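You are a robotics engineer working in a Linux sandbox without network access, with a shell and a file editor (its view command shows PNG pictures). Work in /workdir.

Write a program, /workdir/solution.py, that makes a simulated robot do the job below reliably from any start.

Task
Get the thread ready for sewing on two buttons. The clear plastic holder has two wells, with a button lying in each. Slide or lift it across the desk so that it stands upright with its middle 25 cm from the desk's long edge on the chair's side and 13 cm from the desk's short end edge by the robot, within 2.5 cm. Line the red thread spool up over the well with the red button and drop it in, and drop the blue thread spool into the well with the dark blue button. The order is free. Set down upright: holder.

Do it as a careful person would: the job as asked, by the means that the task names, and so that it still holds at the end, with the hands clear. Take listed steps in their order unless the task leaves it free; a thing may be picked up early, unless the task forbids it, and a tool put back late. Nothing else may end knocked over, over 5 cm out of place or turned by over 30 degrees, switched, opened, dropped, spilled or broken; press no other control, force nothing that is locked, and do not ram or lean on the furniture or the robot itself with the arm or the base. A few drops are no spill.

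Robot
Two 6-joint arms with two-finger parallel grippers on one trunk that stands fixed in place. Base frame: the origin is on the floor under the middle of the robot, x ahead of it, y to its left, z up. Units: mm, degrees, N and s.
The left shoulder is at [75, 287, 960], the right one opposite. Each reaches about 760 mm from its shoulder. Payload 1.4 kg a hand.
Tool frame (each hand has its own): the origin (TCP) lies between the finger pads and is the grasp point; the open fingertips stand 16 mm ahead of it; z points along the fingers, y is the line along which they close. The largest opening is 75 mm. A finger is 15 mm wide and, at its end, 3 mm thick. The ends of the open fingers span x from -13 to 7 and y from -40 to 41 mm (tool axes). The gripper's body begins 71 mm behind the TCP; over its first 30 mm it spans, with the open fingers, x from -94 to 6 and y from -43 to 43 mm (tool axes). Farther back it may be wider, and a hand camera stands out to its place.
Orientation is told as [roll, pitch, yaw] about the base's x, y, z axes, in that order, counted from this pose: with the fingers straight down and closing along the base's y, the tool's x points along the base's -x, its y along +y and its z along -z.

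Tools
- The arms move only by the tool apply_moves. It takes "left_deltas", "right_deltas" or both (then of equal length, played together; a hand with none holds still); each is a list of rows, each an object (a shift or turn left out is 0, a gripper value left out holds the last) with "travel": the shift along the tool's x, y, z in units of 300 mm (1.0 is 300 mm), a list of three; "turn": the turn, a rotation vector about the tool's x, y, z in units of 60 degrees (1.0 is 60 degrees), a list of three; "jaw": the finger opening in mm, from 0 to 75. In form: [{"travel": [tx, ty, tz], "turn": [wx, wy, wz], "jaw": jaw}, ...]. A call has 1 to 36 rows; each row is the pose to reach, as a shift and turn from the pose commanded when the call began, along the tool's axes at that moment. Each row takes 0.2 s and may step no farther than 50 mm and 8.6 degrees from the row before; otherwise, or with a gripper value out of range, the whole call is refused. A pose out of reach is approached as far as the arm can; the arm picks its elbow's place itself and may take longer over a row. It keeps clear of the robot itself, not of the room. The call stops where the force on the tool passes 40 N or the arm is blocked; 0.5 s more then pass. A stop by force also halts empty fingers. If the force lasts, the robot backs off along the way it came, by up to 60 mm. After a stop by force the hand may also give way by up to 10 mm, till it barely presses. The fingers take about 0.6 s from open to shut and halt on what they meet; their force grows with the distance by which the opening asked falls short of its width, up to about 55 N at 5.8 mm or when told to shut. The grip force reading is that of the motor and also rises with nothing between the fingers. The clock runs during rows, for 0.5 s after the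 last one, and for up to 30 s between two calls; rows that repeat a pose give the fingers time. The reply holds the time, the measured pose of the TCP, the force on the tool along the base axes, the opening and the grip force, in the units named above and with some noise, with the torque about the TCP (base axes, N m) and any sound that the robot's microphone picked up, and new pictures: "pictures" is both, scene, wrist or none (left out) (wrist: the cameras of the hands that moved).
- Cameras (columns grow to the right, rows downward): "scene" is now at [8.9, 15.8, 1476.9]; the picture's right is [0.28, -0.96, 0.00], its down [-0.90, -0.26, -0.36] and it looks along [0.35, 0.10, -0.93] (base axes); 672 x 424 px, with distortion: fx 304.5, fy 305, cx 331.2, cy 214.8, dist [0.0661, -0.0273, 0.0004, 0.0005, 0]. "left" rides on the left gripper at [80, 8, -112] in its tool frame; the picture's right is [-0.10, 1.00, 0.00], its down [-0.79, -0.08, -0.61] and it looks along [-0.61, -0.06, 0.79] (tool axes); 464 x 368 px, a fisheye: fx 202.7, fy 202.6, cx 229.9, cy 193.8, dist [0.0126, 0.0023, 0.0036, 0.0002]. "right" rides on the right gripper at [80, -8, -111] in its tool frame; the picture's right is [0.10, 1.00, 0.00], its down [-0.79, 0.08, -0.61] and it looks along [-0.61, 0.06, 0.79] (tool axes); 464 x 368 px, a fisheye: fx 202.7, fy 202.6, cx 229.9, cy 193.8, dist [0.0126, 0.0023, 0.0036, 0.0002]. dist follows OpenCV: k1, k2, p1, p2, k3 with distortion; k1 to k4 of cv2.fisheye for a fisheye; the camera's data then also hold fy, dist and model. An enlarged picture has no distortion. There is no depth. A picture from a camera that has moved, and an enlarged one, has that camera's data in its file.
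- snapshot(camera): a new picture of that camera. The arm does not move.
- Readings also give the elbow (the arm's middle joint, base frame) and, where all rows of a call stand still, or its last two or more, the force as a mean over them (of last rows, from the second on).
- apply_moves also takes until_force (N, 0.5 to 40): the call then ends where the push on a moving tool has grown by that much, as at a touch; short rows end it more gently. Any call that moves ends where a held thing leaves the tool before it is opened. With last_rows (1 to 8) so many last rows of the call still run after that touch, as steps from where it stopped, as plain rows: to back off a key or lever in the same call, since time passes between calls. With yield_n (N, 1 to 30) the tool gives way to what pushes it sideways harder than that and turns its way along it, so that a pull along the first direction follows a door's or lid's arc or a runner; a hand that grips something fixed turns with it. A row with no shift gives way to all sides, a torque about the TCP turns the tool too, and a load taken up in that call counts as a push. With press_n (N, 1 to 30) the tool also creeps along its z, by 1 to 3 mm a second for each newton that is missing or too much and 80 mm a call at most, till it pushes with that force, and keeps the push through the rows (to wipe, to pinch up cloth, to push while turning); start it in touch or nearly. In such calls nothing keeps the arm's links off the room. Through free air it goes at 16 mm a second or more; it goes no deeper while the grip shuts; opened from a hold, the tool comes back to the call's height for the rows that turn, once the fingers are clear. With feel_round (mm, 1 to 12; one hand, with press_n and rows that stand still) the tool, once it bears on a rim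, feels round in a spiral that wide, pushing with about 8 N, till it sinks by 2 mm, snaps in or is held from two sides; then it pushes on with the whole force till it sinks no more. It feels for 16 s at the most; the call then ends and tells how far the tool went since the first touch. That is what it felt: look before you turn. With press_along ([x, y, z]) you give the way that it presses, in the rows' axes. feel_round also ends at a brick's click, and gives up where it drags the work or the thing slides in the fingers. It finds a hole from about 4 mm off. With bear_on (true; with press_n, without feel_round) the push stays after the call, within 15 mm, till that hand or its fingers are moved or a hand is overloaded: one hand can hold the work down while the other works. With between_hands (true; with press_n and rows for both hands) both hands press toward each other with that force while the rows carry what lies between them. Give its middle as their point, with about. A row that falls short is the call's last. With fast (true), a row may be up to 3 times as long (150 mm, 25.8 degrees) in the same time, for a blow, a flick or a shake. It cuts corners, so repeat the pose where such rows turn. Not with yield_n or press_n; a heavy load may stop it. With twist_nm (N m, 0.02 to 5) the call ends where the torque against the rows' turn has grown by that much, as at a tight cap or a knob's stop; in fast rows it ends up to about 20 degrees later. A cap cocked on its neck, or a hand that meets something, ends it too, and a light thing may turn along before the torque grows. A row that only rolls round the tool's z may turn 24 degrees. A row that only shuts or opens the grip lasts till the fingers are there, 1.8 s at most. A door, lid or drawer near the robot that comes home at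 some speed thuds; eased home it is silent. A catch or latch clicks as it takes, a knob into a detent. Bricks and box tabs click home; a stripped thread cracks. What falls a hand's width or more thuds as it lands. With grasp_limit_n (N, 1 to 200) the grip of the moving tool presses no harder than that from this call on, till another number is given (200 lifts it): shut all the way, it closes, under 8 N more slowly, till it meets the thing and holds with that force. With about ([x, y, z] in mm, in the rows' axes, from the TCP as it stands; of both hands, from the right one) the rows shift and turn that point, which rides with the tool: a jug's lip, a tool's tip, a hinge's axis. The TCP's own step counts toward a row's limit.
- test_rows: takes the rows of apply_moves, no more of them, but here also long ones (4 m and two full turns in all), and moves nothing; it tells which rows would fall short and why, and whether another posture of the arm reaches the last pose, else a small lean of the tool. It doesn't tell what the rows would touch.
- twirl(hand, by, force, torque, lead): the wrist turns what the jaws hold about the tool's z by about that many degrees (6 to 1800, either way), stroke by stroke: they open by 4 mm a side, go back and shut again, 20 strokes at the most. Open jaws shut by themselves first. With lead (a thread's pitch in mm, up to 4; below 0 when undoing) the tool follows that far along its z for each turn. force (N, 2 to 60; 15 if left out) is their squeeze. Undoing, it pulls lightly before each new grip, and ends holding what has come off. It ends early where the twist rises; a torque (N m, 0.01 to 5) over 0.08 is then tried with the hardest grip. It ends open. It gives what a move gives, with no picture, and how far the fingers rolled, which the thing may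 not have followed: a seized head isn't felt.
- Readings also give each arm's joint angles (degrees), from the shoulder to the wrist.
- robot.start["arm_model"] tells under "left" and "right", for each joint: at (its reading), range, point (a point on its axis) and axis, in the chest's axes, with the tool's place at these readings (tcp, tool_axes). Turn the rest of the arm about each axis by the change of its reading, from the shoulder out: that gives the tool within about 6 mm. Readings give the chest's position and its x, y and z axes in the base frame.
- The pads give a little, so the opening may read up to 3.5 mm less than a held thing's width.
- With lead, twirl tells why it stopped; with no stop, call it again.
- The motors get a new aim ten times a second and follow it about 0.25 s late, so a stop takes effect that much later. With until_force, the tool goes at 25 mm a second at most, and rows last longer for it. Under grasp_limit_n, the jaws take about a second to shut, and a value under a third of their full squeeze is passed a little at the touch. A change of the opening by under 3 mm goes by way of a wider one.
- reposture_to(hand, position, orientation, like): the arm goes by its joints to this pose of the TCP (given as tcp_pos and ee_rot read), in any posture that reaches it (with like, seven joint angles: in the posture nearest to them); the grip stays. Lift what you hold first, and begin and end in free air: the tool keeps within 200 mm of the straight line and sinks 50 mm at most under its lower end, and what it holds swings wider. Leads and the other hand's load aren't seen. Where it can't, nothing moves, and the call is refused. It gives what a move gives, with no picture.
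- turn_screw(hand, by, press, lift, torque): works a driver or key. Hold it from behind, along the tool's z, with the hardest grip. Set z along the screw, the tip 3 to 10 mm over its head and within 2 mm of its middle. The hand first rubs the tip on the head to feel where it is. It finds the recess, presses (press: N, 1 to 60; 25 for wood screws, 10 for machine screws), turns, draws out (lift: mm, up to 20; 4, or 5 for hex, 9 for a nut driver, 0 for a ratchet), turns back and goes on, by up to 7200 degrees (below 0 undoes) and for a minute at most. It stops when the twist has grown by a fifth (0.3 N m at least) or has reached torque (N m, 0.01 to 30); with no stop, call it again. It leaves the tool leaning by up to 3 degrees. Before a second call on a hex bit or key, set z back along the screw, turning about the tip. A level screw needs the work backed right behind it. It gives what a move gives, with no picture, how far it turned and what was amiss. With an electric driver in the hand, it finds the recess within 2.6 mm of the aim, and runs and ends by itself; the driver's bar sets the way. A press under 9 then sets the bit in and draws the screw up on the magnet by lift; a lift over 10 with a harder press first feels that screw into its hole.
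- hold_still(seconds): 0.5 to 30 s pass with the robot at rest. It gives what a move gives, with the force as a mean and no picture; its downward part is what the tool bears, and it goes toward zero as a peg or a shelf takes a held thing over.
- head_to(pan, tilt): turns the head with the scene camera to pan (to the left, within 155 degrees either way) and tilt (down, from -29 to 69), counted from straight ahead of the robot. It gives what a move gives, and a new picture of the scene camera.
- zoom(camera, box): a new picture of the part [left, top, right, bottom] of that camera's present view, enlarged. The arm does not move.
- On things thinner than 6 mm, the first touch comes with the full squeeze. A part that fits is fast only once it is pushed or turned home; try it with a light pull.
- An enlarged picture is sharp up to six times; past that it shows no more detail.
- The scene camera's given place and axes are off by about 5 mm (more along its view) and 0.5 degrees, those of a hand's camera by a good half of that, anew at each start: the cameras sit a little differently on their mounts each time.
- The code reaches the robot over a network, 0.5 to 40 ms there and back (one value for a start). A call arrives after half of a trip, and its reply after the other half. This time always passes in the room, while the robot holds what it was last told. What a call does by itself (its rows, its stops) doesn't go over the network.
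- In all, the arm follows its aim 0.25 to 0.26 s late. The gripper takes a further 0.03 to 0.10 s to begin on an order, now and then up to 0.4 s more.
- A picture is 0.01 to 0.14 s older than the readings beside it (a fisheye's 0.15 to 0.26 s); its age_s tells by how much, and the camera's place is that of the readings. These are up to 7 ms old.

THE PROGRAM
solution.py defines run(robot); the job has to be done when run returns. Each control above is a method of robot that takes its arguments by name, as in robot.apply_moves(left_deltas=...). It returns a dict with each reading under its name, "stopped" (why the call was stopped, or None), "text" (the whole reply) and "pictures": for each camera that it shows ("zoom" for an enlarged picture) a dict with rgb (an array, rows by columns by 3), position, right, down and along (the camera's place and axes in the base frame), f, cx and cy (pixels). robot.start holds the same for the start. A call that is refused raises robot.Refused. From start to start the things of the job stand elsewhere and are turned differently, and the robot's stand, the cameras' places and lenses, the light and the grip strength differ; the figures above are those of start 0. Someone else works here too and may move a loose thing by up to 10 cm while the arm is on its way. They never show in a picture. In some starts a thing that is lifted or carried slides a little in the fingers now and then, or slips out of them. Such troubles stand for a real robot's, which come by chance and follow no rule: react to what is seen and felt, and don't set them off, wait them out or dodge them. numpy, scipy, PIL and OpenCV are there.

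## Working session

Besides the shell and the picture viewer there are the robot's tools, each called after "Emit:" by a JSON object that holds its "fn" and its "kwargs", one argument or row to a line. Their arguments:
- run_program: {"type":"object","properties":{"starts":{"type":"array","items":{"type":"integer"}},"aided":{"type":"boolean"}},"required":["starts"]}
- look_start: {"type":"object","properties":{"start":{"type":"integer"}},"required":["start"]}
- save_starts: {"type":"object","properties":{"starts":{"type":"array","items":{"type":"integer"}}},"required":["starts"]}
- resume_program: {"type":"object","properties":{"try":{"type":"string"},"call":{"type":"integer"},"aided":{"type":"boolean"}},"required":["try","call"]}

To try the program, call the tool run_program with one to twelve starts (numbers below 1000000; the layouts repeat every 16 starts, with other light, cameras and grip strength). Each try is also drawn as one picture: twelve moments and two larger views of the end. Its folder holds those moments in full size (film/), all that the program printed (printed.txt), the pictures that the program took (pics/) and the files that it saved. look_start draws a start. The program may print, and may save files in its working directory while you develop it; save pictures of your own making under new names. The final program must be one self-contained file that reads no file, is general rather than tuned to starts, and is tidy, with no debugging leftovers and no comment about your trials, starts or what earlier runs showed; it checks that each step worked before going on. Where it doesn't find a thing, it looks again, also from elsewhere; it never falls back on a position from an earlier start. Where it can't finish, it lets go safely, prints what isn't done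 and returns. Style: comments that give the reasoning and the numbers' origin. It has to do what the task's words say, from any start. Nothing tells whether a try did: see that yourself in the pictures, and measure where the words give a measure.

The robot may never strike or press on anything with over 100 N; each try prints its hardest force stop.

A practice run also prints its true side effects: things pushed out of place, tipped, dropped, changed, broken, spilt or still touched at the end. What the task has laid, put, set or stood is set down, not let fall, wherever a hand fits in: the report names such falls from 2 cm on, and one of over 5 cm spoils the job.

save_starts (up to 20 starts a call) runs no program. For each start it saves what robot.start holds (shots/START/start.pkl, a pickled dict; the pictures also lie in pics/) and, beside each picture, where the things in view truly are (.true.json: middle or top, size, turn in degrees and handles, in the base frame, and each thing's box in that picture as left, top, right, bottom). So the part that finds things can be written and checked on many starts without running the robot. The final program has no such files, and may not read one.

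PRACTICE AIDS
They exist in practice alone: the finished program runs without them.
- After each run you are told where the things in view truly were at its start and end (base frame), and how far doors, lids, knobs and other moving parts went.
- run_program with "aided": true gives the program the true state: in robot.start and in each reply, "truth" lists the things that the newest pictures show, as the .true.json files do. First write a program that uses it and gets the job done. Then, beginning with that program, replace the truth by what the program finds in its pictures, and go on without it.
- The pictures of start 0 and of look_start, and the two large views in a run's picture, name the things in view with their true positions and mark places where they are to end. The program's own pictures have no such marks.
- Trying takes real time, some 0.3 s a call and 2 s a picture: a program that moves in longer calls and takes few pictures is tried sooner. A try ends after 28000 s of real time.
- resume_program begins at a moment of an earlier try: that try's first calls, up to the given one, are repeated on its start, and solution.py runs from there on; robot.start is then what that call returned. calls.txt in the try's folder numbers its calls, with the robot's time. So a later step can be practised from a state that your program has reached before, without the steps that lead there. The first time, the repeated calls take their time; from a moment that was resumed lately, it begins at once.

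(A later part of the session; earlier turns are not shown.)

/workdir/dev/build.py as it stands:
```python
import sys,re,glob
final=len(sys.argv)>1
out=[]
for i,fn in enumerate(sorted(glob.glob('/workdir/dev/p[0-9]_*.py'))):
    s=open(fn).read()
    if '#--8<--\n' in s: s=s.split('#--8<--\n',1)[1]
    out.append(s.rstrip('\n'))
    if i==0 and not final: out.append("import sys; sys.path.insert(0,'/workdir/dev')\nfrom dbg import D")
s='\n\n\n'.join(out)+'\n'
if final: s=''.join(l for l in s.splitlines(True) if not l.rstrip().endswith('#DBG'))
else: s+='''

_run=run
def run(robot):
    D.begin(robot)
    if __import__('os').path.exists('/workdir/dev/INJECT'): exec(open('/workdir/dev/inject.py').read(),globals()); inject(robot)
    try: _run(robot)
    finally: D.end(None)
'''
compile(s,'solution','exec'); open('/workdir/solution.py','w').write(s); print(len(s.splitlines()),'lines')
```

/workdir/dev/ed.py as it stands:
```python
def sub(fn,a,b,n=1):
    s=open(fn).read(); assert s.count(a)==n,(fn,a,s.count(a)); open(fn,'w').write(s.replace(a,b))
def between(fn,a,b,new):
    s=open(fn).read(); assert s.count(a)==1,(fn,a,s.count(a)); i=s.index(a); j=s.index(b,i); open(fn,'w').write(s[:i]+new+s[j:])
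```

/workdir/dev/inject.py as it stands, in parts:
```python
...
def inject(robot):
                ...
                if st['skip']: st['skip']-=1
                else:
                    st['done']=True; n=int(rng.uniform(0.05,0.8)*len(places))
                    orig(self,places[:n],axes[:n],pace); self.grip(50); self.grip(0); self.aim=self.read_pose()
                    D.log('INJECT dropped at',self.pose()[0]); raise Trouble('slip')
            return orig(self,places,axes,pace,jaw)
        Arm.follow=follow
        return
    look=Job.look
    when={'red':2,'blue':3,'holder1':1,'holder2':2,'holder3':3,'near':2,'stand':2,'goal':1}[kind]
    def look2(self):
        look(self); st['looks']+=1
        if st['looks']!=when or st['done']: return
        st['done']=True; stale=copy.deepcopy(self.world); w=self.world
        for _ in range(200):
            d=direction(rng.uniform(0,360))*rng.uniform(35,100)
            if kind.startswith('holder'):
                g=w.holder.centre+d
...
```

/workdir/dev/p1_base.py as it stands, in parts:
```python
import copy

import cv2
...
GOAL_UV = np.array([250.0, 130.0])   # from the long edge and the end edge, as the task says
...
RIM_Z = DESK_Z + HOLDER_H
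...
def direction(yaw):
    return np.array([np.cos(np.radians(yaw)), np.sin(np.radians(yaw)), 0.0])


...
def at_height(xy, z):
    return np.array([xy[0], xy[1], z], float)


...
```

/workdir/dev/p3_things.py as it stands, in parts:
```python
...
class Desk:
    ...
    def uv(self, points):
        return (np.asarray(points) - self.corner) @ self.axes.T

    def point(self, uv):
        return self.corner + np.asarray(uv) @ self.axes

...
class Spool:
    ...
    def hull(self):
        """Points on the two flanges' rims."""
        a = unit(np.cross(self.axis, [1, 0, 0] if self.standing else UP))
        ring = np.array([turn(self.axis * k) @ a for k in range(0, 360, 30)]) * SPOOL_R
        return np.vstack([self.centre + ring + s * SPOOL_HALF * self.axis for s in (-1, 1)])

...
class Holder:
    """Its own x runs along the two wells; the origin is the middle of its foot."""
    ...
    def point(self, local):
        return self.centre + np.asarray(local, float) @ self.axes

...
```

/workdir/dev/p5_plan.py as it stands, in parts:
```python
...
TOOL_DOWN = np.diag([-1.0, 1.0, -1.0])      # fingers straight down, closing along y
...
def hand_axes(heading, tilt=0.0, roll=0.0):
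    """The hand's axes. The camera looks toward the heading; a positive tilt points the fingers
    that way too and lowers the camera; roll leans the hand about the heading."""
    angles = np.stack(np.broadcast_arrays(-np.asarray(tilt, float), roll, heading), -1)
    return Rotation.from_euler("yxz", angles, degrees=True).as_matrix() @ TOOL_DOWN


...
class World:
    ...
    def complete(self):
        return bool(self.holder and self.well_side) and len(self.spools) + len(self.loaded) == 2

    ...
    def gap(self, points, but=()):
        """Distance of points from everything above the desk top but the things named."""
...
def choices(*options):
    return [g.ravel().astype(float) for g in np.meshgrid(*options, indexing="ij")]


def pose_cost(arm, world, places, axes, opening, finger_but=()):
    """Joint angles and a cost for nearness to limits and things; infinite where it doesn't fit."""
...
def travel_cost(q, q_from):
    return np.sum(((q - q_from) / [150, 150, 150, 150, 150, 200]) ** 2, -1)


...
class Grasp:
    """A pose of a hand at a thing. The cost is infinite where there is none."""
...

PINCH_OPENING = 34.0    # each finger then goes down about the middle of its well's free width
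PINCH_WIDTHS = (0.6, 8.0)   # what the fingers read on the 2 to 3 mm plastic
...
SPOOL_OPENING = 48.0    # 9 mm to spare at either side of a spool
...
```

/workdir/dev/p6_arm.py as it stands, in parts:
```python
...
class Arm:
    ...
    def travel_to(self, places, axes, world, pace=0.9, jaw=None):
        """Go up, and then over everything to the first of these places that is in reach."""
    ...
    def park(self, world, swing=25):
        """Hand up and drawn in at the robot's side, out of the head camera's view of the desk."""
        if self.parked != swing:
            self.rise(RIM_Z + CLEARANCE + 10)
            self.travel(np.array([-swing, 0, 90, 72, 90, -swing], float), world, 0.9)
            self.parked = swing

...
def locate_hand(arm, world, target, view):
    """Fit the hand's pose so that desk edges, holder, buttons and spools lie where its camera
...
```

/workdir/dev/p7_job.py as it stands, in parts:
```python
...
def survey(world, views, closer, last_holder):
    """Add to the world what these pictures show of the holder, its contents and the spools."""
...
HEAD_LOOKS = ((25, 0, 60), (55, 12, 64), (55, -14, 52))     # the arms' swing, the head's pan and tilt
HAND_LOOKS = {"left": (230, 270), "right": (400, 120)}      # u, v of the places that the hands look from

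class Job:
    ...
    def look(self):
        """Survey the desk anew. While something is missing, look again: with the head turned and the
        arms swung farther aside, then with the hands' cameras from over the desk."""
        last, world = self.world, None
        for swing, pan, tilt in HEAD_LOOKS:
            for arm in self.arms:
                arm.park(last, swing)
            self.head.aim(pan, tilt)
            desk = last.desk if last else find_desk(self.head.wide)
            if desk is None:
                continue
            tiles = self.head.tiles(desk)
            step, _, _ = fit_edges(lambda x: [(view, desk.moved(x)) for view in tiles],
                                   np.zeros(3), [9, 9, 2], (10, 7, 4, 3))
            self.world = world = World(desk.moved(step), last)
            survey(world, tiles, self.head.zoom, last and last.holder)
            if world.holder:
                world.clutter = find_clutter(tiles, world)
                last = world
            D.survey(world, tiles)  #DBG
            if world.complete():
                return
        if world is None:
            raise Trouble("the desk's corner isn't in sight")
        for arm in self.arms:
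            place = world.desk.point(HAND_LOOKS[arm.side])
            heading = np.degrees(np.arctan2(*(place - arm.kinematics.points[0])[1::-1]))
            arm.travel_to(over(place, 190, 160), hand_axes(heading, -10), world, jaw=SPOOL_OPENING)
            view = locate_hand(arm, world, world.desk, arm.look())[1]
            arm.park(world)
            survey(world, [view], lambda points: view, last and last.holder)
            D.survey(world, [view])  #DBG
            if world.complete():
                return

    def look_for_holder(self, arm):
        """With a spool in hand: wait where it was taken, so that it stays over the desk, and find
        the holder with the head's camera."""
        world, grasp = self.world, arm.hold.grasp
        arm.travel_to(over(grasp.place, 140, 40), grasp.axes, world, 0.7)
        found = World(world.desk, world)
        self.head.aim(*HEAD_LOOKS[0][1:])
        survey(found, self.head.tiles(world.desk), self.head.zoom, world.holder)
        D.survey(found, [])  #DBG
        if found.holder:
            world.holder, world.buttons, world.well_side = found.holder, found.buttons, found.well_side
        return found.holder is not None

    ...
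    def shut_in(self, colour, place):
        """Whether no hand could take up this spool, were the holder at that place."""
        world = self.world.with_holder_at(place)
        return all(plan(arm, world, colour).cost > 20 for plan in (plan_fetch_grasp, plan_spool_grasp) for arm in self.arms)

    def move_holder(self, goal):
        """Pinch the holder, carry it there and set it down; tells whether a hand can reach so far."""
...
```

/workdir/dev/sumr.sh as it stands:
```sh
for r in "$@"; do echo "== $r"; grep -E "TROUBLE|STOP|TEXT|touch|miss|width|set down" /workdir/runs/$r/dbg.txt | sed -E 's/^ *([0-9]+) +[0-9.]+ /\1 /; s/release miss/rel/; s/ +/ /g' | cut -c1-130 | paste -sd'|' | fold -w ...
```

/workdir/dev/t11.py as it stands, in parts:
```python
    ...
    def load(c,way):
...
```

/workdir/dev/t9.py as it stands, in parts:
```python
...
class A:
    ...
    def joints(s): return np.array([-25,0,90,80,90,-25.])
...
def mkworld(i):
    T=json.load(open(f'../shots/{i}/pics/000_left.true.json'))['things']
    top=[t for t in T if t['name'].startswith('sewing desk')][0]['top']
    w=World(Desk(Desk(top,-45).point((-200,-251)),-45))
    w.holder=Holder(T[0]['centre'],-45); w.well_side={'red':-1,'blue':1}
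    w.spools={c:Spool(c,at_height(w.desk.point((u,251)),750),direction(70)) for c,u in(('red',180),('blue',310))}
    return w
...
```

```bash
cd /workdir/dev; for r in /workdir/runs/018_*; do echo "== $r"; grep -E "TROUBLE|STOP|TEXT|INJECT" $r/dbg.txt | cut -c1-150; grep -E " load " $r/dbg.txt | awk '{print}' | cut -c1-110 | awk 'NR<=0'; done; sh sumr.sh 018_start1000 018_start2001 018_start7006; grep -h " survey" /workdir/runs/018_start2001/dbg.txt | cut -c1-200
```

```text
== /workdir/runs/018_start1000
== /workdir/runs/018_start2001
== /workdir/runs/018_start3002
== /workdir/runs/018_start4003
== /workdir/runs/018_start5004
== /workdir/runs/018_start6005
== /workdir/runs/018_start7006
== /workdir/runs/018_start8007
== 018_start1000
17 miss [ 0.3 -1. -2. ] False|18 pinch width 2.60 51.30|33 touch right height -0.20|33 set down [-0. 1.5 0.2] 2.60|50 miss [-0.2 -0.4 1.1] False|51 spool width 29.00 33.20|63 rel [ 1.3 -1.6 1. ] 1.07 False|80 miss [ 2.6 -0.4 1.4] False|81 spool width 56.30 33.10|92 touch left height -3.10|109 miss [-0.3 -0.3 0.1] False|110 spool width 29.90 34.30|122 rel [-1.4 1.2 0.5] 1.34 False
== 018_start2001
17 miss [-1.6 0. -0.8] False|18 pinch width 2.60 35.10|32 touch right height 0.40|32 set down [ 0.9 -0.2 0.8] 2.60|52 miss [ 0. -0.1 2.6] False|53 spool width 28.90 33.30|64 rel [ 1. 0.2 -1.5] 1.57 False|83 miss [ 0.1 -1.4 1.1] False|84 spool width 29.70 33.20|98 rel [-1.5 -0.8 4.4] 0.68 False
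== 018_start7006
17 miss [ 0.7 0.5 -0.6] False|18 pinch width 2.80 34.80|30 touch right height 0.60|30 set down [ 0.1 -0.5 1.2] 2.80|48 miss [-2.5 -0.3 -0.7] False|49 spool width 29.00 33.20|61 rel [ 0.2 -0.3 2.7] 1.46 False|81 miss [ 0.4 0.1 -0. ] False|82 spool width 55.40 34.20|93 touch left height -1.70|112 miss [ 0.9 -0.6 2.8] False|113 spool width 28.90 33.30|129 rel [ 0.6 1.7 -0.4] 1.32 False
  6   6.0 survey desk [165.2 125.4] -45.48 holder [[494.3 126.4] -43.80] red side -1 buttons [red blue] loaded {} spools [[red [174.8 247.4] 68.11] [blue [303.8 247.3] 67.51]] clutter 375
 42  66.6 survey desk [165.1 125.4] -45.48 holder [[254.1 132. ] -44.52] red side -1 buttons [red blue] loaded {} spools [[red [174.8 247.4] 68.25] [blue [303.7 247.2] 67.34]] clutter 383
 71 123.5 survey desk [165.1 125.4] -45.48 holder [[254.  132.4] -42.68] red side -1 buttons [blue] loaded {'red': -1} spools [[blue [303.7 247.1] 67.42]] clutter 387
105 177.6 survey desk [165.1 125.4] -45.48 holder [[254.4 133. ] -44.73] red side -1 buttons [] loaded {'red': -1, 'blue': 1} spools [] clutter 385
```

View /workdir/runs/018_start2001/film.png

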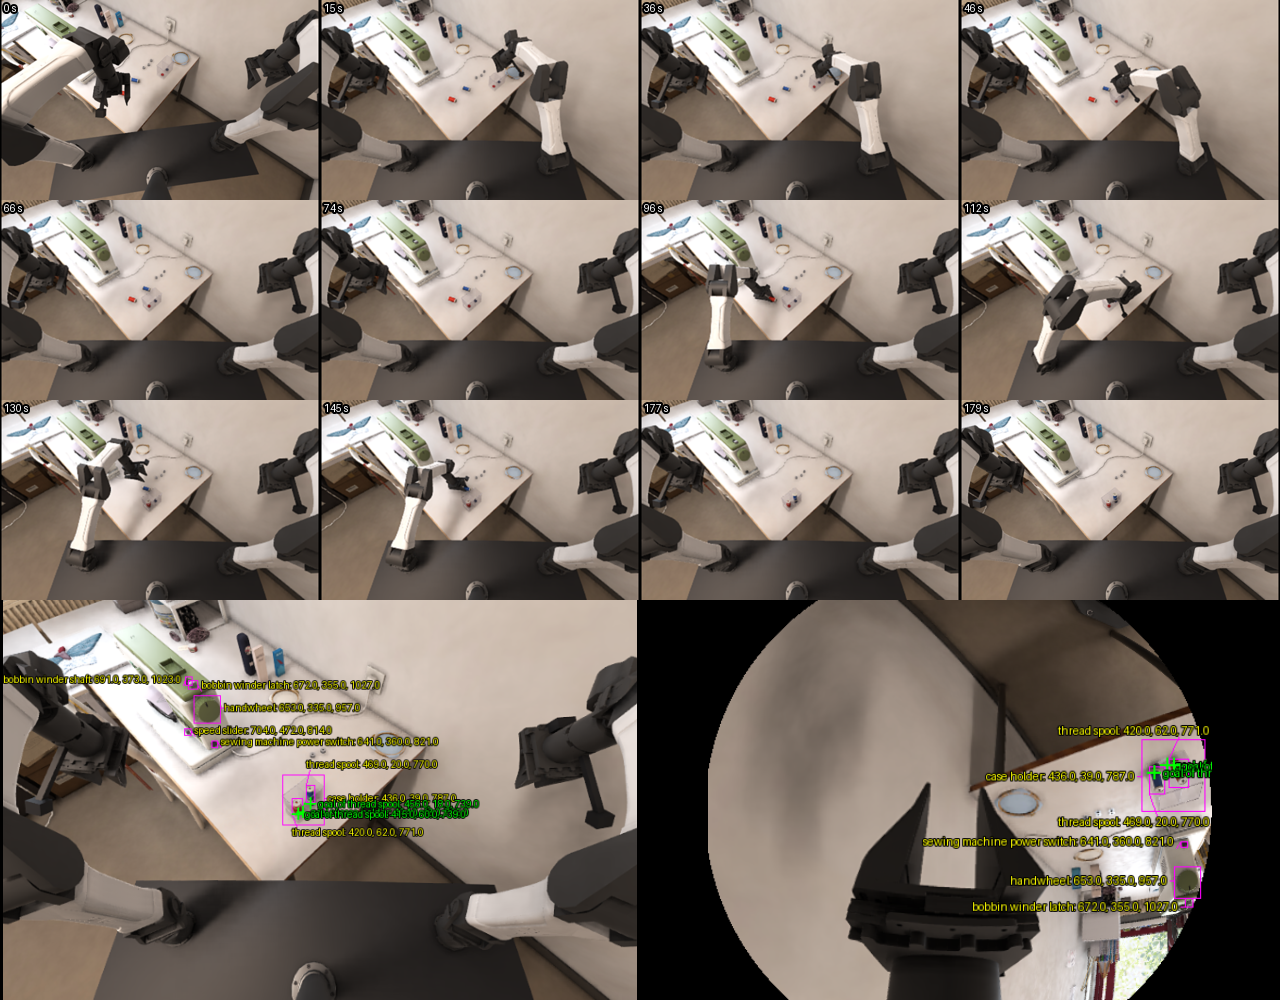

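```bash
cd /workdir/dev; cat > /tmp/scan.py <<'E'
import re,glob,sys,numpy as np
for fn in sorted(sum([glob.glob(f'/workdir/runs/{p}_*/dbg.txt') for p in sys.argv[1:]],[])):
    L=open(fn).read().splitlines(); num=lambda s:np.array([float(x) for x in re.findall(r'-?\d+\.?\d*',s)])
    tg=[(np.linalg.norm(num(l.split('tgt')[1].split(']')[0])[:2]),l.split()[0]) for l in L if ' fix ' in l]
    ld=[(round(np.linalg.norm(num(l.split('load')[1].split(']')[0])[:3]),1),round(abs(num(l.split('load')[1].split(']')[0])[3])),l.split()[0]) for l in L if re.match(r' *\d+ +[\d.]+ load ',l)]
    sv=[l for l in L if 'survey desk' in l]
    H=[num(l.split('holder')[1].split('red side')[0])[:3] for l in sv if 'holder None' not in l]
    sp={}
    for l in sv:
        for c,s in re.findall(r'\[(red|blue) \[([^\]]*)\]',l): sp.setdefault(c,[]).append(num(s))
    print(fn.split('/')[3],'tgt %.1f'%max(tg)[0],'load',max(ld),max(ld,key=lambda x:x[1]),'own',[round(float(np.linalg.norm(h[:2]-[250,130])),1) for h in H[1:]],'sp',{c:[int(np.linalg.norm(b-a)) for a,b in zip(v,v[1:])] for c,v in sp.items()},'T',sum('TROUBLE' in l for l in L))
E
python3 /tmp/scan.py 013 014 015 018 | sed 's/np.float64//g'
```

```text
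013_start1 tgt 3.4 load ((2.7), 3, '56') ((2.7), 3, '56') own [2.8, 2.6, 2.7] sp {'red': [0], 'blue': [0, 0]} T 0
013_start3 tgt 3.1 load ((1.7), 1, '134') ((1.7), 1, '134') own [13.5, 3.3, 3.3, 3.2, 3.4] sp {'red': [0, 0], 'blue': [0, 0, 0, 130]} T 0
013_start4 tgt 2.7 load ((3.1), 1, '52') ((3.1), 1, '52') own [6.6, 6.4, 6.5, 6.4] sp {'red': [0], 'blue': [0, 0, 99]} T 0
013_start5 tgt 2.8 load ((2.0), 1, '80') ((2.0), 1, '80') own [2.7, 2.8, 2.8] sp {'red': [0], 'blue': [0, 0]} T 0
013_start8 tgt 2.2 load ((3.8), 15, '136') ((3.8), 15, '136') own [4.4, 4.3, 4.6, 4.6] sp {'red': [0], 'blue': [0, 0, 135]} T 0
013_start9 tgt 3.3 load ((4.4), 0, '80') ((0.5), 0, '49') own [8.1, 7.9, 8.0] sp {'red': [0], 'blue': [0, 0]} T 0
014_start10 tgt 1.6 load ((1.6), 2, '79') ((1.6), 2, '79') own [4.4, 4.4, 4.6] sp {'red': [0], 'blue': [0, 0]} T 0
014_start11 tgt 3.4 load ((9.0), 0, '77') ((4.6), 14, '80') own [6.9, 6.6, 6.7, 6.7] sp {'red': [0], 'blue': [0, 0]} T 0
014_start12 tgt 7.8 load ((2.5), 2, '84') ((2.5), 2, '84') own [3.1, 3.2, 6.9] sp {'red': [0], 'blue': [0, 0]} T 0
014_start13 tgt 2.5 load ((2.2), 0, '131') ((1.7), 1, '59') own [4.0, 3.7, 4.0, 4.1, 4.1] sp {'red': [0, 146], 'blue': [0, 0, 0, 179]} T 1
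014_start14 tgt 3.0 load ((6.0), 1, '51') ((6.0), 1, '51') own [4.7, 4.1, 4.5] sp {'red': [0], 'blue': [0, 0]} T 0
014_start15 tgt 3.5 load ((1.6), 0, '59') ((1.4), 2, '91') own [8.1, 8.2, 7.7] sp {'red': [0, 0], 'blue': [1, 1, 0]} T 0
015_start16 tgt 2.6 load ((2.6), 1, '79') ((2.6), 1, '79') own [7.3, 7.1, 6.7] sp {'red': [0], 'blue': [0, 0]} T 0
015_start18 tgt 3.2 load ((3.7), 3, '126') ((3.7), 3, '126') own [11.0, 10.9, 10.9, 10.9] sp {'red': [0], 'blue': [0, 0, 125]} T 0
015_start19 tgt 3.0 load ((0.9), 1, '117') ((0.9), 1, '114') own [11.8, 11.5, 11.5, 11.5] sp {'red': [0], 'blue': [0, 0, 119]} T 0
015_start20 tgt 2.6 load ((2.8), 5, '118') ((2.8), 5, '118') own [0.0, 0.1, 0.1, 0.1] sp {'red': [0], 'blue': [0, 0, 96]} T 0
015_start22 tgt 3.3 load ((1.4), 0, '124') ((0.9), 0, '59') own [11.8, 12.0, 12.0, 11.8] sp {'red': [0], 'blue': [0, 0, 169]} T 0
015_start23 tgt 2.8 load ((3.1), 1, '57') ((3.1), 1, '57') own [4.2, 4.2, 4.2, 4.2] sp {'red': [0], 'blue': [0, 0, 163]} T 0
015_start29 tgt 2.1 load ((2.2), 0, '51') ((2.2), 0, '51') own [8.0, 8.2, 8.1, 8.1] sp {'red': [0], 'blue': [0, 0, 164]} T 0
015_start31 tgt 4.6 load ((3.7), 6, '90') ((3.7), 6, '90') own [7.2, 7.2, 7.2] sp {'red': [0], 'blue': [0, 0]} T 0
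018_start1000 tgt 3.6 load ((1.2), 2, '112') ((1.2), 2, '112') own [7.4, 7.9, 7.9, 7.5] sp {'red': [0], 'blue': [0, 0, 124]} T 0
018_start2001 tgt 1.8 load ((5.1), 2, '58') ((5.1), 2, '58') own [4.6, 4.7, 5.3] sp {'red': [0], 'blue': [0, 0]} T 0
018_start3002 tgt 3.5 load ((2.9), 2, '51') ((2.9), 2, '51') own [5.9, 5.8, 6.0] sp {'red': [0], 'blue': [0, 0]} T 0
018_start4003 tgt 2.3 load ((1.1), 0, '110') ((0.4), 0, '48') own [10.4, 10.4, 10.3, 10.4] sp {'red': [0], 'blue': [0, 0, 126]} T 0
018_start5004 tgt 2.5 load ((2.4), 0, '81') ((0.4), 1, '53') own [1.8, 2.0, 1.8] sp {'red': [0], 'blue': [0, 0]} T 0
018_start6005 tgt 2.7 load ((1.9), 0, '81') ((0.4), 0, '51') own [8.4, 8.7, 8.4] sp {'red': [0], 'blue': [0, 0]} T 0
018_start7006 tgt 3.2 load ((3.4), 1, '115') ((3.4), 1, '115') own [7.0, 7.0, 7.0, 7.1] sp {'red': [0], 'blue': [0, 0, 84]} T 0
018_start8007 tgt 2.6 load ((2.1), 0, '54') ((0.3), 0, '51') own [1.5, 1.3, 1.3, 0.7] sp {'red': [0], 'blue': [0, 0, 162]} T 0
```

```bash
cd /workdir/dev; python3 - <<'E'
from ed import *
sub('inject.py',"    look=Job.look\n","""    if kind.startswith('blind'):
        fc=find_coloured
        def fc2(views,desk):
            s,b,p=fc(views,desk)
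            if not views[0].fisheye and st['looks']<6:
                st['looks']+=1
                if kind=='blindH' and st['looks']<=3: return s,{},[]
                s.pop('blue',None)
            return s,b,p
        globals()['find_coloured']=fc2
        return
    look=Job.look
    if kind=='aside':
        def look3(self):
            look(self)
            if st['done']: return
            st['done']=True; w=self.world; sp=w.spools['blue']
            for v in np.arange(130,250,1.0):
                g=w.desk.point([w.desk.uv(sp.centre)[0]-10,v])
                if Holder(g,w.holder.yaw).gap(sp.hull()).min()<3: break
            self.move_holder(g); look(self); GOAL_UV[:]=self.world.desk.uv(self.world.holder.centre)
            D.log('INJECT goal',GOAL_UV,'gap',self.world.holder.gap(self.world.spools['blue'].hull()).min(),'shut',self.shut_in('blue',self.world.holder.centre))
            ps,pf=plan_spool_grasp,plan_fetch_grasp
            def wrap_(p):
                def f(arm,world,colour,last=None):
                    if colour in world.spools and world.holder.gap(world.spools[colour].hull()).min()<20: return Grasp(arm)
                    return p(arm,world,colour,last)
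                return f
            globals().update(plan_spool_grasp=wrap_(ps),plan_fetch_grasp=wrap_(pf))
        Job.look=look3
        return
""")
E
echo "blind aside blindH" > INJECT; python3 build.py
python3 - <<'E'
import pickle,glob
todo="blind aside blindH".split()
for fn in sorted(glob.glob('/workdir/shots/*/start.pkl'),key=lambda f:int(f.split('/')[3])):
    s=pickle.load(open(fn,'rb')); k=abs(hash(tuple(s['left_tcp_pos']+s['right_tcp_pos'])))
    print(fn.split('/')[3],todo[k%3],end='; ')
E
```

```text
1744 lines
0 aside; 1 blind; 2 blind; 3 blindH; 4 blind; 5 blindH; 6 aside; 7 aside; 8 aside; 9 aside; 10 blindH; 11 blindH; 12 blindH; 13 blind; 14 blindH; 15 blind; 16 aside; 17 aside; 18 blind; 19 blind; 20 aside; 21 blind; 22 aside; 23 aside; 24 aside; 25 aside; 26 aside; 27 blindH; 28 aside; 29 aside; 30 blindH; 31 blind; 
```

Emit:
{"fn": "run_program", "kwargs": {
  "starts": [0,1,3,7],
  "aided": true
}}

```text
start 0: the program ran to its end; ended at 279 s after 165 calls; force stops 0; side effects: none; picture: runs/019_start0/film.png
truly, at the start (base frame, mm): case holder middle [500.0, -86.0, 787.0], turned -45.0 degrees; sewing desk right end top [474.0, 163.0, 735.0], turned -45.0 degrees; thread spool middle [460.0, 177.0, 750.0], turned -60.0 degrees; case holder first cell top [479.0, -65.0, 739.0], turned -45.0 degrees; thread spool middle [552.0, 85.0, 750.0], turned -60.0 degrees; case holder second cell top [521.0, -106.0, 739.0], turned -45.0 degrees; coat button middle [479.0, -65.0, 741.0], turned -45.0 degrees
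truly, at the end (base frame, mm): case holder middle [489.0, 39.0, 787.0], turned -44.0 degrees; sewing desk right end top [474.0, 163.0, 735.0], turned -45.0 degrees; thread spool middle [467.0, 44.0, 771.0], turned 12.0 degrees; case holder first cell top [468.0, 59.0, 739.0], turned -44.0 degrees; thread spool middle [522.0, 21.0, 771.0], turned 38.0 degrees; case holder second cell top [510.0, 19.0, 739.0], turned -44.0 degrees; handwheel middle [653.0, 335.0, 957.0], turned to -0.0 degrees (shut 0.0, open 360.0); bobbin winder latch middle [672.0, 354.0, 1027.0], slid to 0.0 (shut 0.0, open 7.0); bobbin winder shaft middle [691.0, 373.0, 1023.0], turned to -0.0 degrees (shut 0.0, open 360.0); sewing machine power switch middle [641.0, 360.0, 821.0], slid to -0.0 (shut 0.0, open 10.0); speed slider middle [704.0, 471.0, 814.0], slid to 0.0 (shut 0.0, open 58.0)
truly, parts that move: handwheel turns from 0 (shut) to 360 (open) degrees: -0 at the start, -0 to -0 on the way, -0 at the end; bobbin winder latch slides from 0 (shut) to 7 (open) mm: 0 at the start, 0 to 0 on the way, 0 at the end; sewing machine power switch slides from 0 (shut) to 10 (open) mm: -0 at the start, -0 to -0 on the way, -0 at the end; bobbin winder shaft turns from 0 (shut) to 360 (open) degrees: -0 at the start, -0 to -0 on the way, -0 at the end; speed slider slides from 0 (shut) to 58 (open) mm: 0 at the start, 0 to 0 on the way, 0 at the end; dot stitch key slides from 0 (shut) to 2 (open) mm: -0 at the start, -0 to -0 on the way, -0 at the end; button stitch key slides from 0 (shut) to 2 (open) mm: -0 at the start, -0 to -0 on the way, -0 at the end; cross stitch key slides from 0 (shut) to 2 (open) mm: -0 at the start, -0 to -0 on the way, -0 at the end
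scenario aside
Done.

start 1: the program ran to its end; ended at 206 s after 133 calls; force stops 0; side effects: none; picture: runs/019_start1/film.png
truly, at the start (base frame, mm): case holder middle [603.0, -138.0, 787.0], turned -45.0 degrees; sewing desk right end top [474.0, 163.0, 735.0], turned -45.0 degrees; thread spool middle [460.0, 177.0, 750.0], turned -60.0 degrees; case holder first cell top [582.0, -117.0, 739.0], turned -45.0 degrees; thread spool middle [552.0, 85.0, 750.0], turned -60.0 degrees
truly, at the end (base frame, mm): case holder middle [430.0, 42.0, 787.0], turned -45.0 degrees; sewing desk right end top [474.0, 163.0, 735.0], turned -45.0 degrees; thread spool middle [408.0, 46.0, 770.0], turned 49.0 degrees; case holder first cell top [409.0, 63.0, 739.0], turned -45.0 degrees; thread spool middle [443.0, 10.0, 771.0], turned 68.0 degrees; case holder second cell top [451.0, 21.0, 739.0], turned -45.0 degrees; handwheel middle [653.0, 335.0, 957.0], turned to -0.0 degrees (shut 0.0, open 360.0); bobbin winder latch middle [672.0, 354.0, 1027.0], slid to 0.0 (shut 0.0, open 7.0); bobbin winder shaft middle [691.0, 373.0, 1023.0], turned to -0.0 degrees (shut 0.0, open 360.0); sewing machine power switch middle [641.0, 360.0, 821.0], slid to -0.0 (shut 0.0, open 10.0); speed slider middle [704.0, 471.0, 814.0], slid to 0.0 (shut 0.0, open 58.0)
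truly, parts that move: handwheel turns from 0 (shut) to 360 (open) degrees: -0 at the start, -0 to -0 on the way, -0 at the end; bobbin winder latch slides from 0 (shut) to 7 (open) mm: 0 at the start, 0 to 0 on the way, 0 at the end; bobbin winder shaft turns from 0 (shut) to 360 (open) degrees: -0 at the start, -0 to -0 on the way, -0 at the end; sewing machine power switch slides from 0 (shut) to 10 (open) mm: -0 at the start, -0 to -0 on the way, -0 at the end; speed slider slides from 0 (shut) to 58 (open) mm: 0 at the start, 0 to 0 on the way, 0 at the end; dot stitch key slides from 0 (shut) to 2 (open) mm: -0 at the start, -0 to -0 on the way, -0 at the end; button stitch key slides from 0 (shut) to 2 (open) mm: -0 at the start, -0 to -0 on the way, -0 at the end; cross stitch key slides from 0 (shut) to 2 (open) mm: -0 at the start, -0 to -0 on the way, -0 at the end
scenario blind
Done.

start 3: the program ran to its end; ended at 312 s after 189 calls; force stops 0; side effects: none; picture: runs/019_start3/film.png
truly, at the start (base frame, mm): case holder middle [521.0, -193.0, 787.0], turned -45.0 degrees; sewing desk right end top [509.0, 127.0, 735.0], turned -45.0 degrees; thread spool middle [495.0, 142.0, 750.0], turned -60.0 degrees; case holder first cell top [500.0, -172.0, 739.0], turned -45.0 degrees; thread spool middle [587.0, 50.0, 750.0], turned -60.0 degrees; case holder second cell top [542.0, -214.0, 739.0], turned -45.0 degrees; handwheel middle [688.0, 300.0, 957.0], turned to -0.0 degrees (shut 0.0, open 360.0); bobbin winder latch middle [708.0, 319.0, 1027.0], slid to 0.0 (shut 0.0, open 7.0); bobbin winder shaft middle [726.0, 338.0, 1023.0], turned to -0.0 degrees (shut 0.0, open 360.0); sewing machine power switch middle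 [677.0, 325.0, 821.0], slid to -0.0 (shut 0.0, open 10.0)
truly, at the end (base frame, mm): case holder middle [458.0, 5.0, 787.0], turned -45.0 degrees; sewing desk right end top [509.0, 127.0, 735.0], turned -45.0 degrees; thread spool middle [438.0, 24.0, 771.0], turned 37.0 degrees; case holder first cell top [437.0, 26.0, 739.0], turned -45.0 degrees; thread spool middle [475.0, -24.0, 771.0], turned 39.0 degrees; case holder second cell top [479.0, -15.0, 739.0], turned -45.0 degrees; handwheel middle [688.0, 300.0, 957.0], turned to -0.0 degrees (shut 0.0, open 360.0); bobbin winder latch middle [708.0, 319.0, 1027.0], slid to 0.0 (shut 0.0, open 7.0); bobbin winder shaft middle [726.0, 338.0, 1023.0], turned to -0.0 degrees (shut 0.0, open 360.0); sewing machine power switch middle [677.0, 325.0, 821.0], slid to -0.0 (shut 0.0, open 10.0)
truly, parts that move: handwheel turns from 0 (shut) to 360 (open) degrees: -0 at the start, -0 to -0 on the way, -0 at the end; bobbin winder latch slides from 0 (shut) to 7 (open) mm: 0 at the start, 0 to 0 on the way, 0 at the end; bobbin winder shaft turns from 0 (shut) to 360 (open) degrees: -0 at the start, -0 to -0 on the way, -0 at the end; sewing machine power switch slides from 0 (shut) to 10 (open) mm: -0 at the start, -0 to -0 on the way, -0 at the end; dot stitch key slides from 0 (shut) to 2 (open) mm: -0 at the start, -0 to -0 on the way, -0 at the end; button stitch key slides from 0 (shut) to 2 (open) mm: -0 at the start, -0 to -0 on the way, -0 at the end; cross stitch key slides from 0 (shut) to 2 (open) mm: -0 at the start, -0 to -0 on the way, -0 at the end; speed slider slides from 0 (shut) to 58 (open) mm: 0 at the start, 0 to 0 on the way, 0 at the end
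scenario blindH
Done.

start 7: the program ran to its end; ended at 478 s after 260 calls; force stops 0; side effects: none; picture: runs/019_start7/film.png
truly, at the start (base frame, mm): case holder middle [672.0, -18.0, 787.0], turned -45.0 degrees; sewing desk right end top [544.0, 163.0, 735.0], turned -45.0 degrees; thread spool middle [530.0, 177.0, 750.0], turned -60.0 degrees; case holder first cell top [651.0, 2.0, 739.0], turned -45.0 degrees; thread spool middle [622.0, 85.0, 750.0], turned -60.0 degrees; case holder second cell top [693.0, -39.0, 739.0], turned -45.0 degrees
truly, at the end (base frame, mm): case holder middle [573.0, 42.0, 787.0], turned -42.0 degrees; sewing desk right end top [544.0, 163.0, 735.0], turned -45.0 degrees; thread spool middle [566.0, 63.0, 771.0], turned 37.0 degrees; case holder first cell top [551.0, 62.0, 739.0], turned -42.0 degrees; thread spool middle [604.0, 18.0, 771.0], turned -57.0 degrees; case holder second cell top [595.0, 23.0, 739.0], turned -42.0 degrees; handwheel middle [724.0, 335.0, 957.0], turned to -0.0 degrees (shut 0.0, open 360.0); bobbin winder latch middle [743.0, 354.0, 1027.0], slid to 0.0 (shut 0.0, open 7.0); bobbin winder shaft middle [762.0, 373.0, 1023.0], turned to -0.0 degrees (shut 0.0, open 360.0)
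truly, parts that move: handwheel turns from 0 (shut) to 360 (open) degrees: -0 at the start, -0 to -0 on the way, -0 at the end; bobbin winder latch slides from 0 (shut) to 7 (open) mm: 0 at the start, 0 to 0 on the way, 0 at the end; bobbin winder shaft turns from 0 (shut) to 360 (open) degrees: -0 at the start, -0 to -0 on the way, -0 at the end; dot stitch key slides from 0 (shut) to 2 (open) mm: -0 at the start, -0 to -0 on the way, -0 at the end; sewing machine power switch slides from 0 (shut) to 10 (open) mm: -0 at the start, -0 to -0 on the way, -0 at the end; speed slider slides from 0 (shut) to 58 (open) mm: 0 at the start, 0 to 0 on the way, 0 at the end
scenario aside
Done.
```

```bash
cd /workdir/dev; mv INJECT INJECT.off; for r in 0 1 3 7; do echo "== $r"; grep -E "TROUBLE|STOP|TEXT|INJECT|survey desk|path" /workdir/runs/019_start$r/dbg.txt | sed -E 's/survey desk \[[^]]*\] [-0-9.]+ //; s/clutter.*//' | cut -c1-190; done
```

```text
== 0
  0   0.0 INJECT aside
  6   6.4 holder [[390.8  92.5] -44.77] red side -1 buttons [red blue] loaded {} spools [[red [176.5 250.1] 69.44] [blue [307.  250.2] 68.67]] 
  6   6.4 path None
 36  71.2 holder [[299.6 180.5] -43.96] red side -1 buttons [red blue] loaded {} spools [[red [176.5 250.1] 69.45] [blue [307.  250.3] 68.79]] 
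 36  71.2 INJECT goal [299.6 180.5] gap 5.10 shut False
 67 118.7 holder [[299.5 180. ] -43.28] red side -1 buttons [blue] loaded {'red': -1} spools [[blue [307.  250.3] 68.90]] 
 67 118.7 path [[444.   36.6 735. ]]
101 179.0 holder [[263.3 136.7] -42.81] red side -1 buttons [blue] loaded {'red': -1} spools [[blue [307.1 250.2] 68.20]] 
133 228.9 holder [[263.3 136.3] -43.00] red side -1 buttons [] loaded {'red': -1, 'blue': 1} spools [] 
133 228.9 path [[499.4  37.1 735. ]]
165 277.7 holder [[294.7 173.3] -43.41] red side -1 buttons [] loaded {'red': -1, 'blue': 1} spools [] 
== 1
  0   0.0 INJECT blind
  6   6.2 holder [[499.9 126.2] -43.02] red side -1 buttons [red blue] loaded {} spools [[red [180.4 245.7] 69.08]] 
 12  16.0 holder [[499.5 126.3] -43.05] red side -1 buttons [red blue] loaded {} spools [[red [180.5 245.7] 69.29]] 
 16  20.5 holder [[499.9 126.2] -43.19] red side -1 buttons [red blue] loaded {} spools [[red [180.7 245.7] 69.29]] 
 16  20.5 TROUBLE the place is out of the left arm's reach
 22  28.0 holder [[499.9 126.2] -43.04] red side -1 buttons [red blue] loaded {} spools [[red [180.6 245.7] 69.15]] 
 28  36.0 holder [[499.5 126. ] -42.99] red side -1 buttons [red blue] loaded {} spools [[red [180.4 245.6] 69.26]] 
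 32  40.7 holder [[499.8 126.2] -43.28] red side -1 buttons [red blue] loaded {} spools [[red [180.7 245.8] 69.20]] 
 32  40.7 TROUBLE the place is out of the left arm's reach
 38  49.2 holder [[499.8 126.2] -43.17] red side -1 buttons [red blue] loaded {} spools [[red [180.5 245.6] 69.08] [blue [308.6 245.4] 70.57]] 
 38  49.2 path [[415.3  40.9 735. ]]
 72 108.2 holder [[254.3 131.3] -45.07] red side -1 buttons [red blue] loaded {} spools [[red [180.6 245.6] 69.01] [blue [308.7 245. ] 69.24]] 
101 154.1 holder [[254.3 130.4] -43.72] red side -1 buttons [blue] loaded {'red': -1} spools [[blue [308.6 245. ] 69.58]] 
133 204.7 holder [[254.5 130.9] -45.13] red side -1 buttons [] loaded {'red': -1, 'blue': 1} spools [] 
== 3
  0   0.0 INJECT blindH
  5   5.1 holder None red side None buttons [] loaded {} spools [[red [182.3 248.4] 69.28] [blue [312.3 248.4] 68.89]] 
 10  13.8 holder None red side None buttons [] loaded {} spools [[red [182.4 248.6] 69.23] [blue [312.7 248.7] 69.40]] 
 13  17.9 holder None red side None buttons [] loaded {} spools [[red [182.1 248.1] 68.64] [blue [311.8 247.6] 68.51]] 
 13  17.9 TROUBLE the place is out of the left arm's reach
 19  25.8 holder [[437.5  31.2] -44.38] red side -1 buttons [red blue] loaded {} spools [[red [182.3 248.3] 68.65]] 
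 25  34.5 holder [[438.2  30.8] -44.83] red side -1 buttons [red blue] loaded {} spools [[red [182.5 248.5] 68.92]] 
 29  39.8 holder [[436.8  31.3] -44.41] red side -1 buttons [red blue] loaded {} spools [[red [182.2 248. ] 69.24]] 
 29  39.8 TROUBLE the place is out of the left arm's reach
 35  48.5 holder [[437.5  31.3] -44.43] red side -1 buttons [red blue] loaded {} spools [[red [182.3 248.3] 68.91] [blue [312.3 248.4] 68.47]] 
 35  48.5 path [[456.4   0.9 735. ]]
 66  96.8 holder [[264.5 124.8] -44.24] red side -1 buttons [red blue] loaded {} spools [[red [182.2 248.2] 68.83] [blue [312.1 248.1] 68.48]] 
 66  96.8 path [[456.4   0.9 735. ]]
 94 144.8 holder [[252.8 126.8] -43.73] red side -1 buttons [red blue] loaded {} spools [[red [182.2 248.2] 68.82] [blue [312.1 248.2] 69.69]] 
124 191.0 holder [[252.7 127. ] -43.80] red side -1 buttons [blue] loaded {'red': -1} spools [[blue [312.  248.1] 69.19]] 
154 254.9 holder [[252.8 127. ] -44.01] red side -1 buttons [blue] loaded {'red': -1} spools [[blue [186.6 250.3] 70.11]] 
189 310.6 holder [[252.7 126.9] -44.24] red side -1 buttons [] loaded {'red': -1, 'blue': 1} spools [] 
== 7
  0   0.0 INJECT aside
  6   7.6 holder [[419.3 210.3] -44.09] red side -1 buttons [red blue] loaded {} spools [[red [182.8 249.6] 68.89] [blue [312.4 249.2] 68.69]] 
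  6   7.6 path None
 39  65.6 holder [[307.6 185.2] -44.95] red side -1 buttons [red blue] loaded {} spools [[red [182.9 249.5] 68.85] [blue [277.9 249.9] 11.54]] 
 39  65.6 INJECT goal [307.6 185.2] gap 0.06 shut True
 73 117.8 holder [[307.5 184.2] -43.53] red side -1 buttons [blue] loaded {'red': -1} spools [[blue [277.8 249.6] 13.07]] 
 73 117.8 path [[567.5   2.2 735. ] [607.6  10.5 735. ]]
 83 136.8 TROUBLE something isn't where it was
 89 146.3 holder [[307.4 184.4] -43.50] red side -1 buttons [blue] loaded {'red': -1} spools [[blue [278.1 250.1] 11.57]] 
 89 146.3 path [[567.5   2.2 735. ] [607.6  10.7 735. ]]
104 172.8 TROUBLE something isn't where it was
110 182.2 holder [[307.6 185.1] -44.75] red side -1 buttons [blue] loaded {'red': -1} spools [[blue [277.9 249.9] 11.81]] 
110 182.2 path [[567.5   2.2 735. ] [608.3  11.1 735. ]]
122 205.1 TROUBLE something isn't where it was
128 214.6 holder [[307.4 184.4] -43.45] red side -1 buttons [blue] loaded {'red': -1} spools [[blue [277.8 249.9] 11.28]] 
128 214.6 path [[567.5   2.2 735. ] [607.6  10.8 735. ]]
161 275.0 holder [[358.7 184.9] -42.89] red side -1 buttons [blue] loaded {'red': -1} spools [[blue [278. 250.] 11.67]] 
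194 354.1 holder [[359.  184.2] -41.95] red side -1 buttons [blue] loaded {'red': -1} spools [[blue [185.4 180.2] 42.03]] 
194 354.1 path [[569.4  50.  735. ]]
228 416.1 holder [[307.4 184.2] -41.27] red side -1 buttons [blue] loaded {'red': -1} spools [[blue [185.4 180.4] 42.02]] 
260 476.1 holder [[307.3 184.2] -41.25] red side -1 buttons [] loaded {'red': -1, 'blue': 1} spools [] 
```

```bash
cd /workdir/dev; python3 - <<'E'
from ed import *
sub('p5_plan.py','''PINCH_OPENING = 34.0 ''','''def plan_look(arm, world, target):
    """A pose, well over the holder's rim, from which the hand's camera looks at a place on the
    desk. With the fingers straight down, it looks at what lies 130 mm ahead of them."""
    heading, tilt, short = choices(range(0, 360, 20), (0, 10, 20, 30), (130, 180, 230))
    axes = hand_axes(heading, tilt)
    places = at_height(target, RIM_Z + 55) - np.array([direction(h) for h in heading]) * short[:, None]
    q, cost = pose_cost(arm, world, places, axes, SPOOL_OPENING)
    cost += (tilt / 10) ** 2 + (short - 130) / 25 + 4 * travel_cost(q, arm.joints())
    i = np.argmin(cost)
    return Grasp(arm, cost[i], places[i], axes[i])


PINCH_OPENING = 34.0 ''')
between('p7_job.py','''        for arm in self.arms:
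            place = world.desk.point(HAND_LOOKS''','    def look_for_holder(','''        for arm in self.arms:
            view = self.look_from_hand(arm)
            if view is not None:
                survey(world, [view], lambda points: view, last and last.holder)
                D.survey(world, [view])  #DBG
            if world.complete():
                return

    def look_from_hand(self, arm):
        """A picture of this arm's part of the desk from close by, placed by the desk's edges; or None."""
        world, view = self.world, None
        pose = plan_look(arm, world, world.desk.point(HAND_LOOKS[arm.side]))
        D.log("hand look", arm.side, pose.cost, pose.place)  #DBG
        if np.isfinite(pose.cost):
            with contextlib.suppress(Trouble):      # what the head has seen is still worth acting on
                arm.travel_to(pose.place[None], pose.axes, world, jaw=SPOOL_OPENING)
                view = locate_hand(arm, world, world.desk, arm.look())[1]
            arm.park(world)
        return view

''')
sub('p7_job.py','''HAND_LOOKS = {"left": (230, 270), "right": (400, 120)}      # u, v of the places that the hands look from''','''HAND_LOOKS = {"left": (250, 260), "right": (470, 150)}      # u, v of the places that the hands look at''')
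sub('p1_base.py','import copy\n','import contextlib\nimport copy\n')
E
cat t9.py | head -40; cat > t12.py <<'E'
from t9 import *
for i in (0,2,3,6):
    w=mkworld(i)
    for a,uv in zip(arms,((250,260),(470,150))):
        g=plan_look(a,w,w.desk.point(uv)); e=Rotation.from_matrix(g.axes@TOOL_DOWN).as_euler('yxz',degrees=True)
        print(i,a.side,round(g.cost,1),w.desk.uv(g.place).round(),e.round())
E
python3 t12.py
```

```text
from p5_plan import *
import pickle,json,time
np.set_printoptions(precision=0,suppress=True,linewidth=200)
class A:
    def __init__(s,st,side): s.kinematics=Kinematics(st,side); s.side=side; s.unlucky=[]
    def solve(s,p,R): return s.kinematics.inverse(p,R)
    def joints(s): return np.array([-25,0,90,80,90,-25.])
def desc(g):
    if not np.isfinite(g.cost): return g.arm.side[0]+' --'
    a=Rotation.from_matrix(g.axes@TOOL_DOWN).as_euler('yxz',degrees=True); q,sl=g.arm.solve(g.place[None],g.axes[None])
    return f'{g.arm.side[0]} c{g.cost:.1f} h{a[2]:.0f} t{-a[0]:.0f} r{a[1]:.0f} s{sl[0]:.0f}'
def mkworld(i):
    T=json.load(open(f'../shots/{i}/pics/000_left.true.json'))['things']
    top=[t for t in T if t['name'].startswith('sewing desk')][0]['top']
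    w=World(Desk(Desk(top,-45).point((-200,-251)),-45))
    w.holder=Holder(T[0]['centre'],-45); w.well_side={'red':-1,'blue':1}
    w.spools={c:Spool(c,at_height(w.desk.point((u,251)),750),direction(70)) for c,u in(('red',180),('blue',310))}
    return w
st=pickle.load(open('../shots/0/start.pkl','rb')); arms=[A(st,'left'),A(st,'right')]
if __name__=='__main__':
  L=pickle.load(open('../runs/003_start0/log.pkl','rb'))
  for t,r in L[::9]:
    if 'left_tcp_pos' in r:
        q=np.array(r['left_joint angles'])[JOINTS][None]; p,R,_=arms[0].kinematics.forward(q); print(p[0]-r['left_tcp_pos'],np.abs(arms[0].solve(p,R)[0]-q).max().round(2))
  for i in range(16):
    w=mkworld(i); t=time.time()
    o=[desc(plan_pinch(a,w,w.goal())) for a in arms]
    w.holder=Holder(w.goal(),-45)
    if i in(0,2,3,6): o+=[c+' '+desc(plan_spool_grasp(a,w,c)) for c in COLOURS for a in arms]
    print(i,' | '.join(o),round(time.time()-t,1))
0 left 0.5 [120. 249.] [  0.   0. -40.]
0 right 1.8 [459.  20.] [-10.   0.  40.]
2 left 1.6 [120. 249.] [-10.   0. -40.]
2 right 3.9 [394. -13.] [-10.   0.  20.]
3 left 1.6 [120. 249.] [-10.   0. -40.]
3 right 1.9 [415.  32.] [-10.   0.  20.]
6 left 1.9 [120. 249.] [-10.   0. -40.]
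6 right 3.7 [394. -13.] [-10.   0.  20.]
```

```bash
cd /workdir/dev; mv INJECT.off INJECT; python3 build.py
```

```text
1766 lines
```

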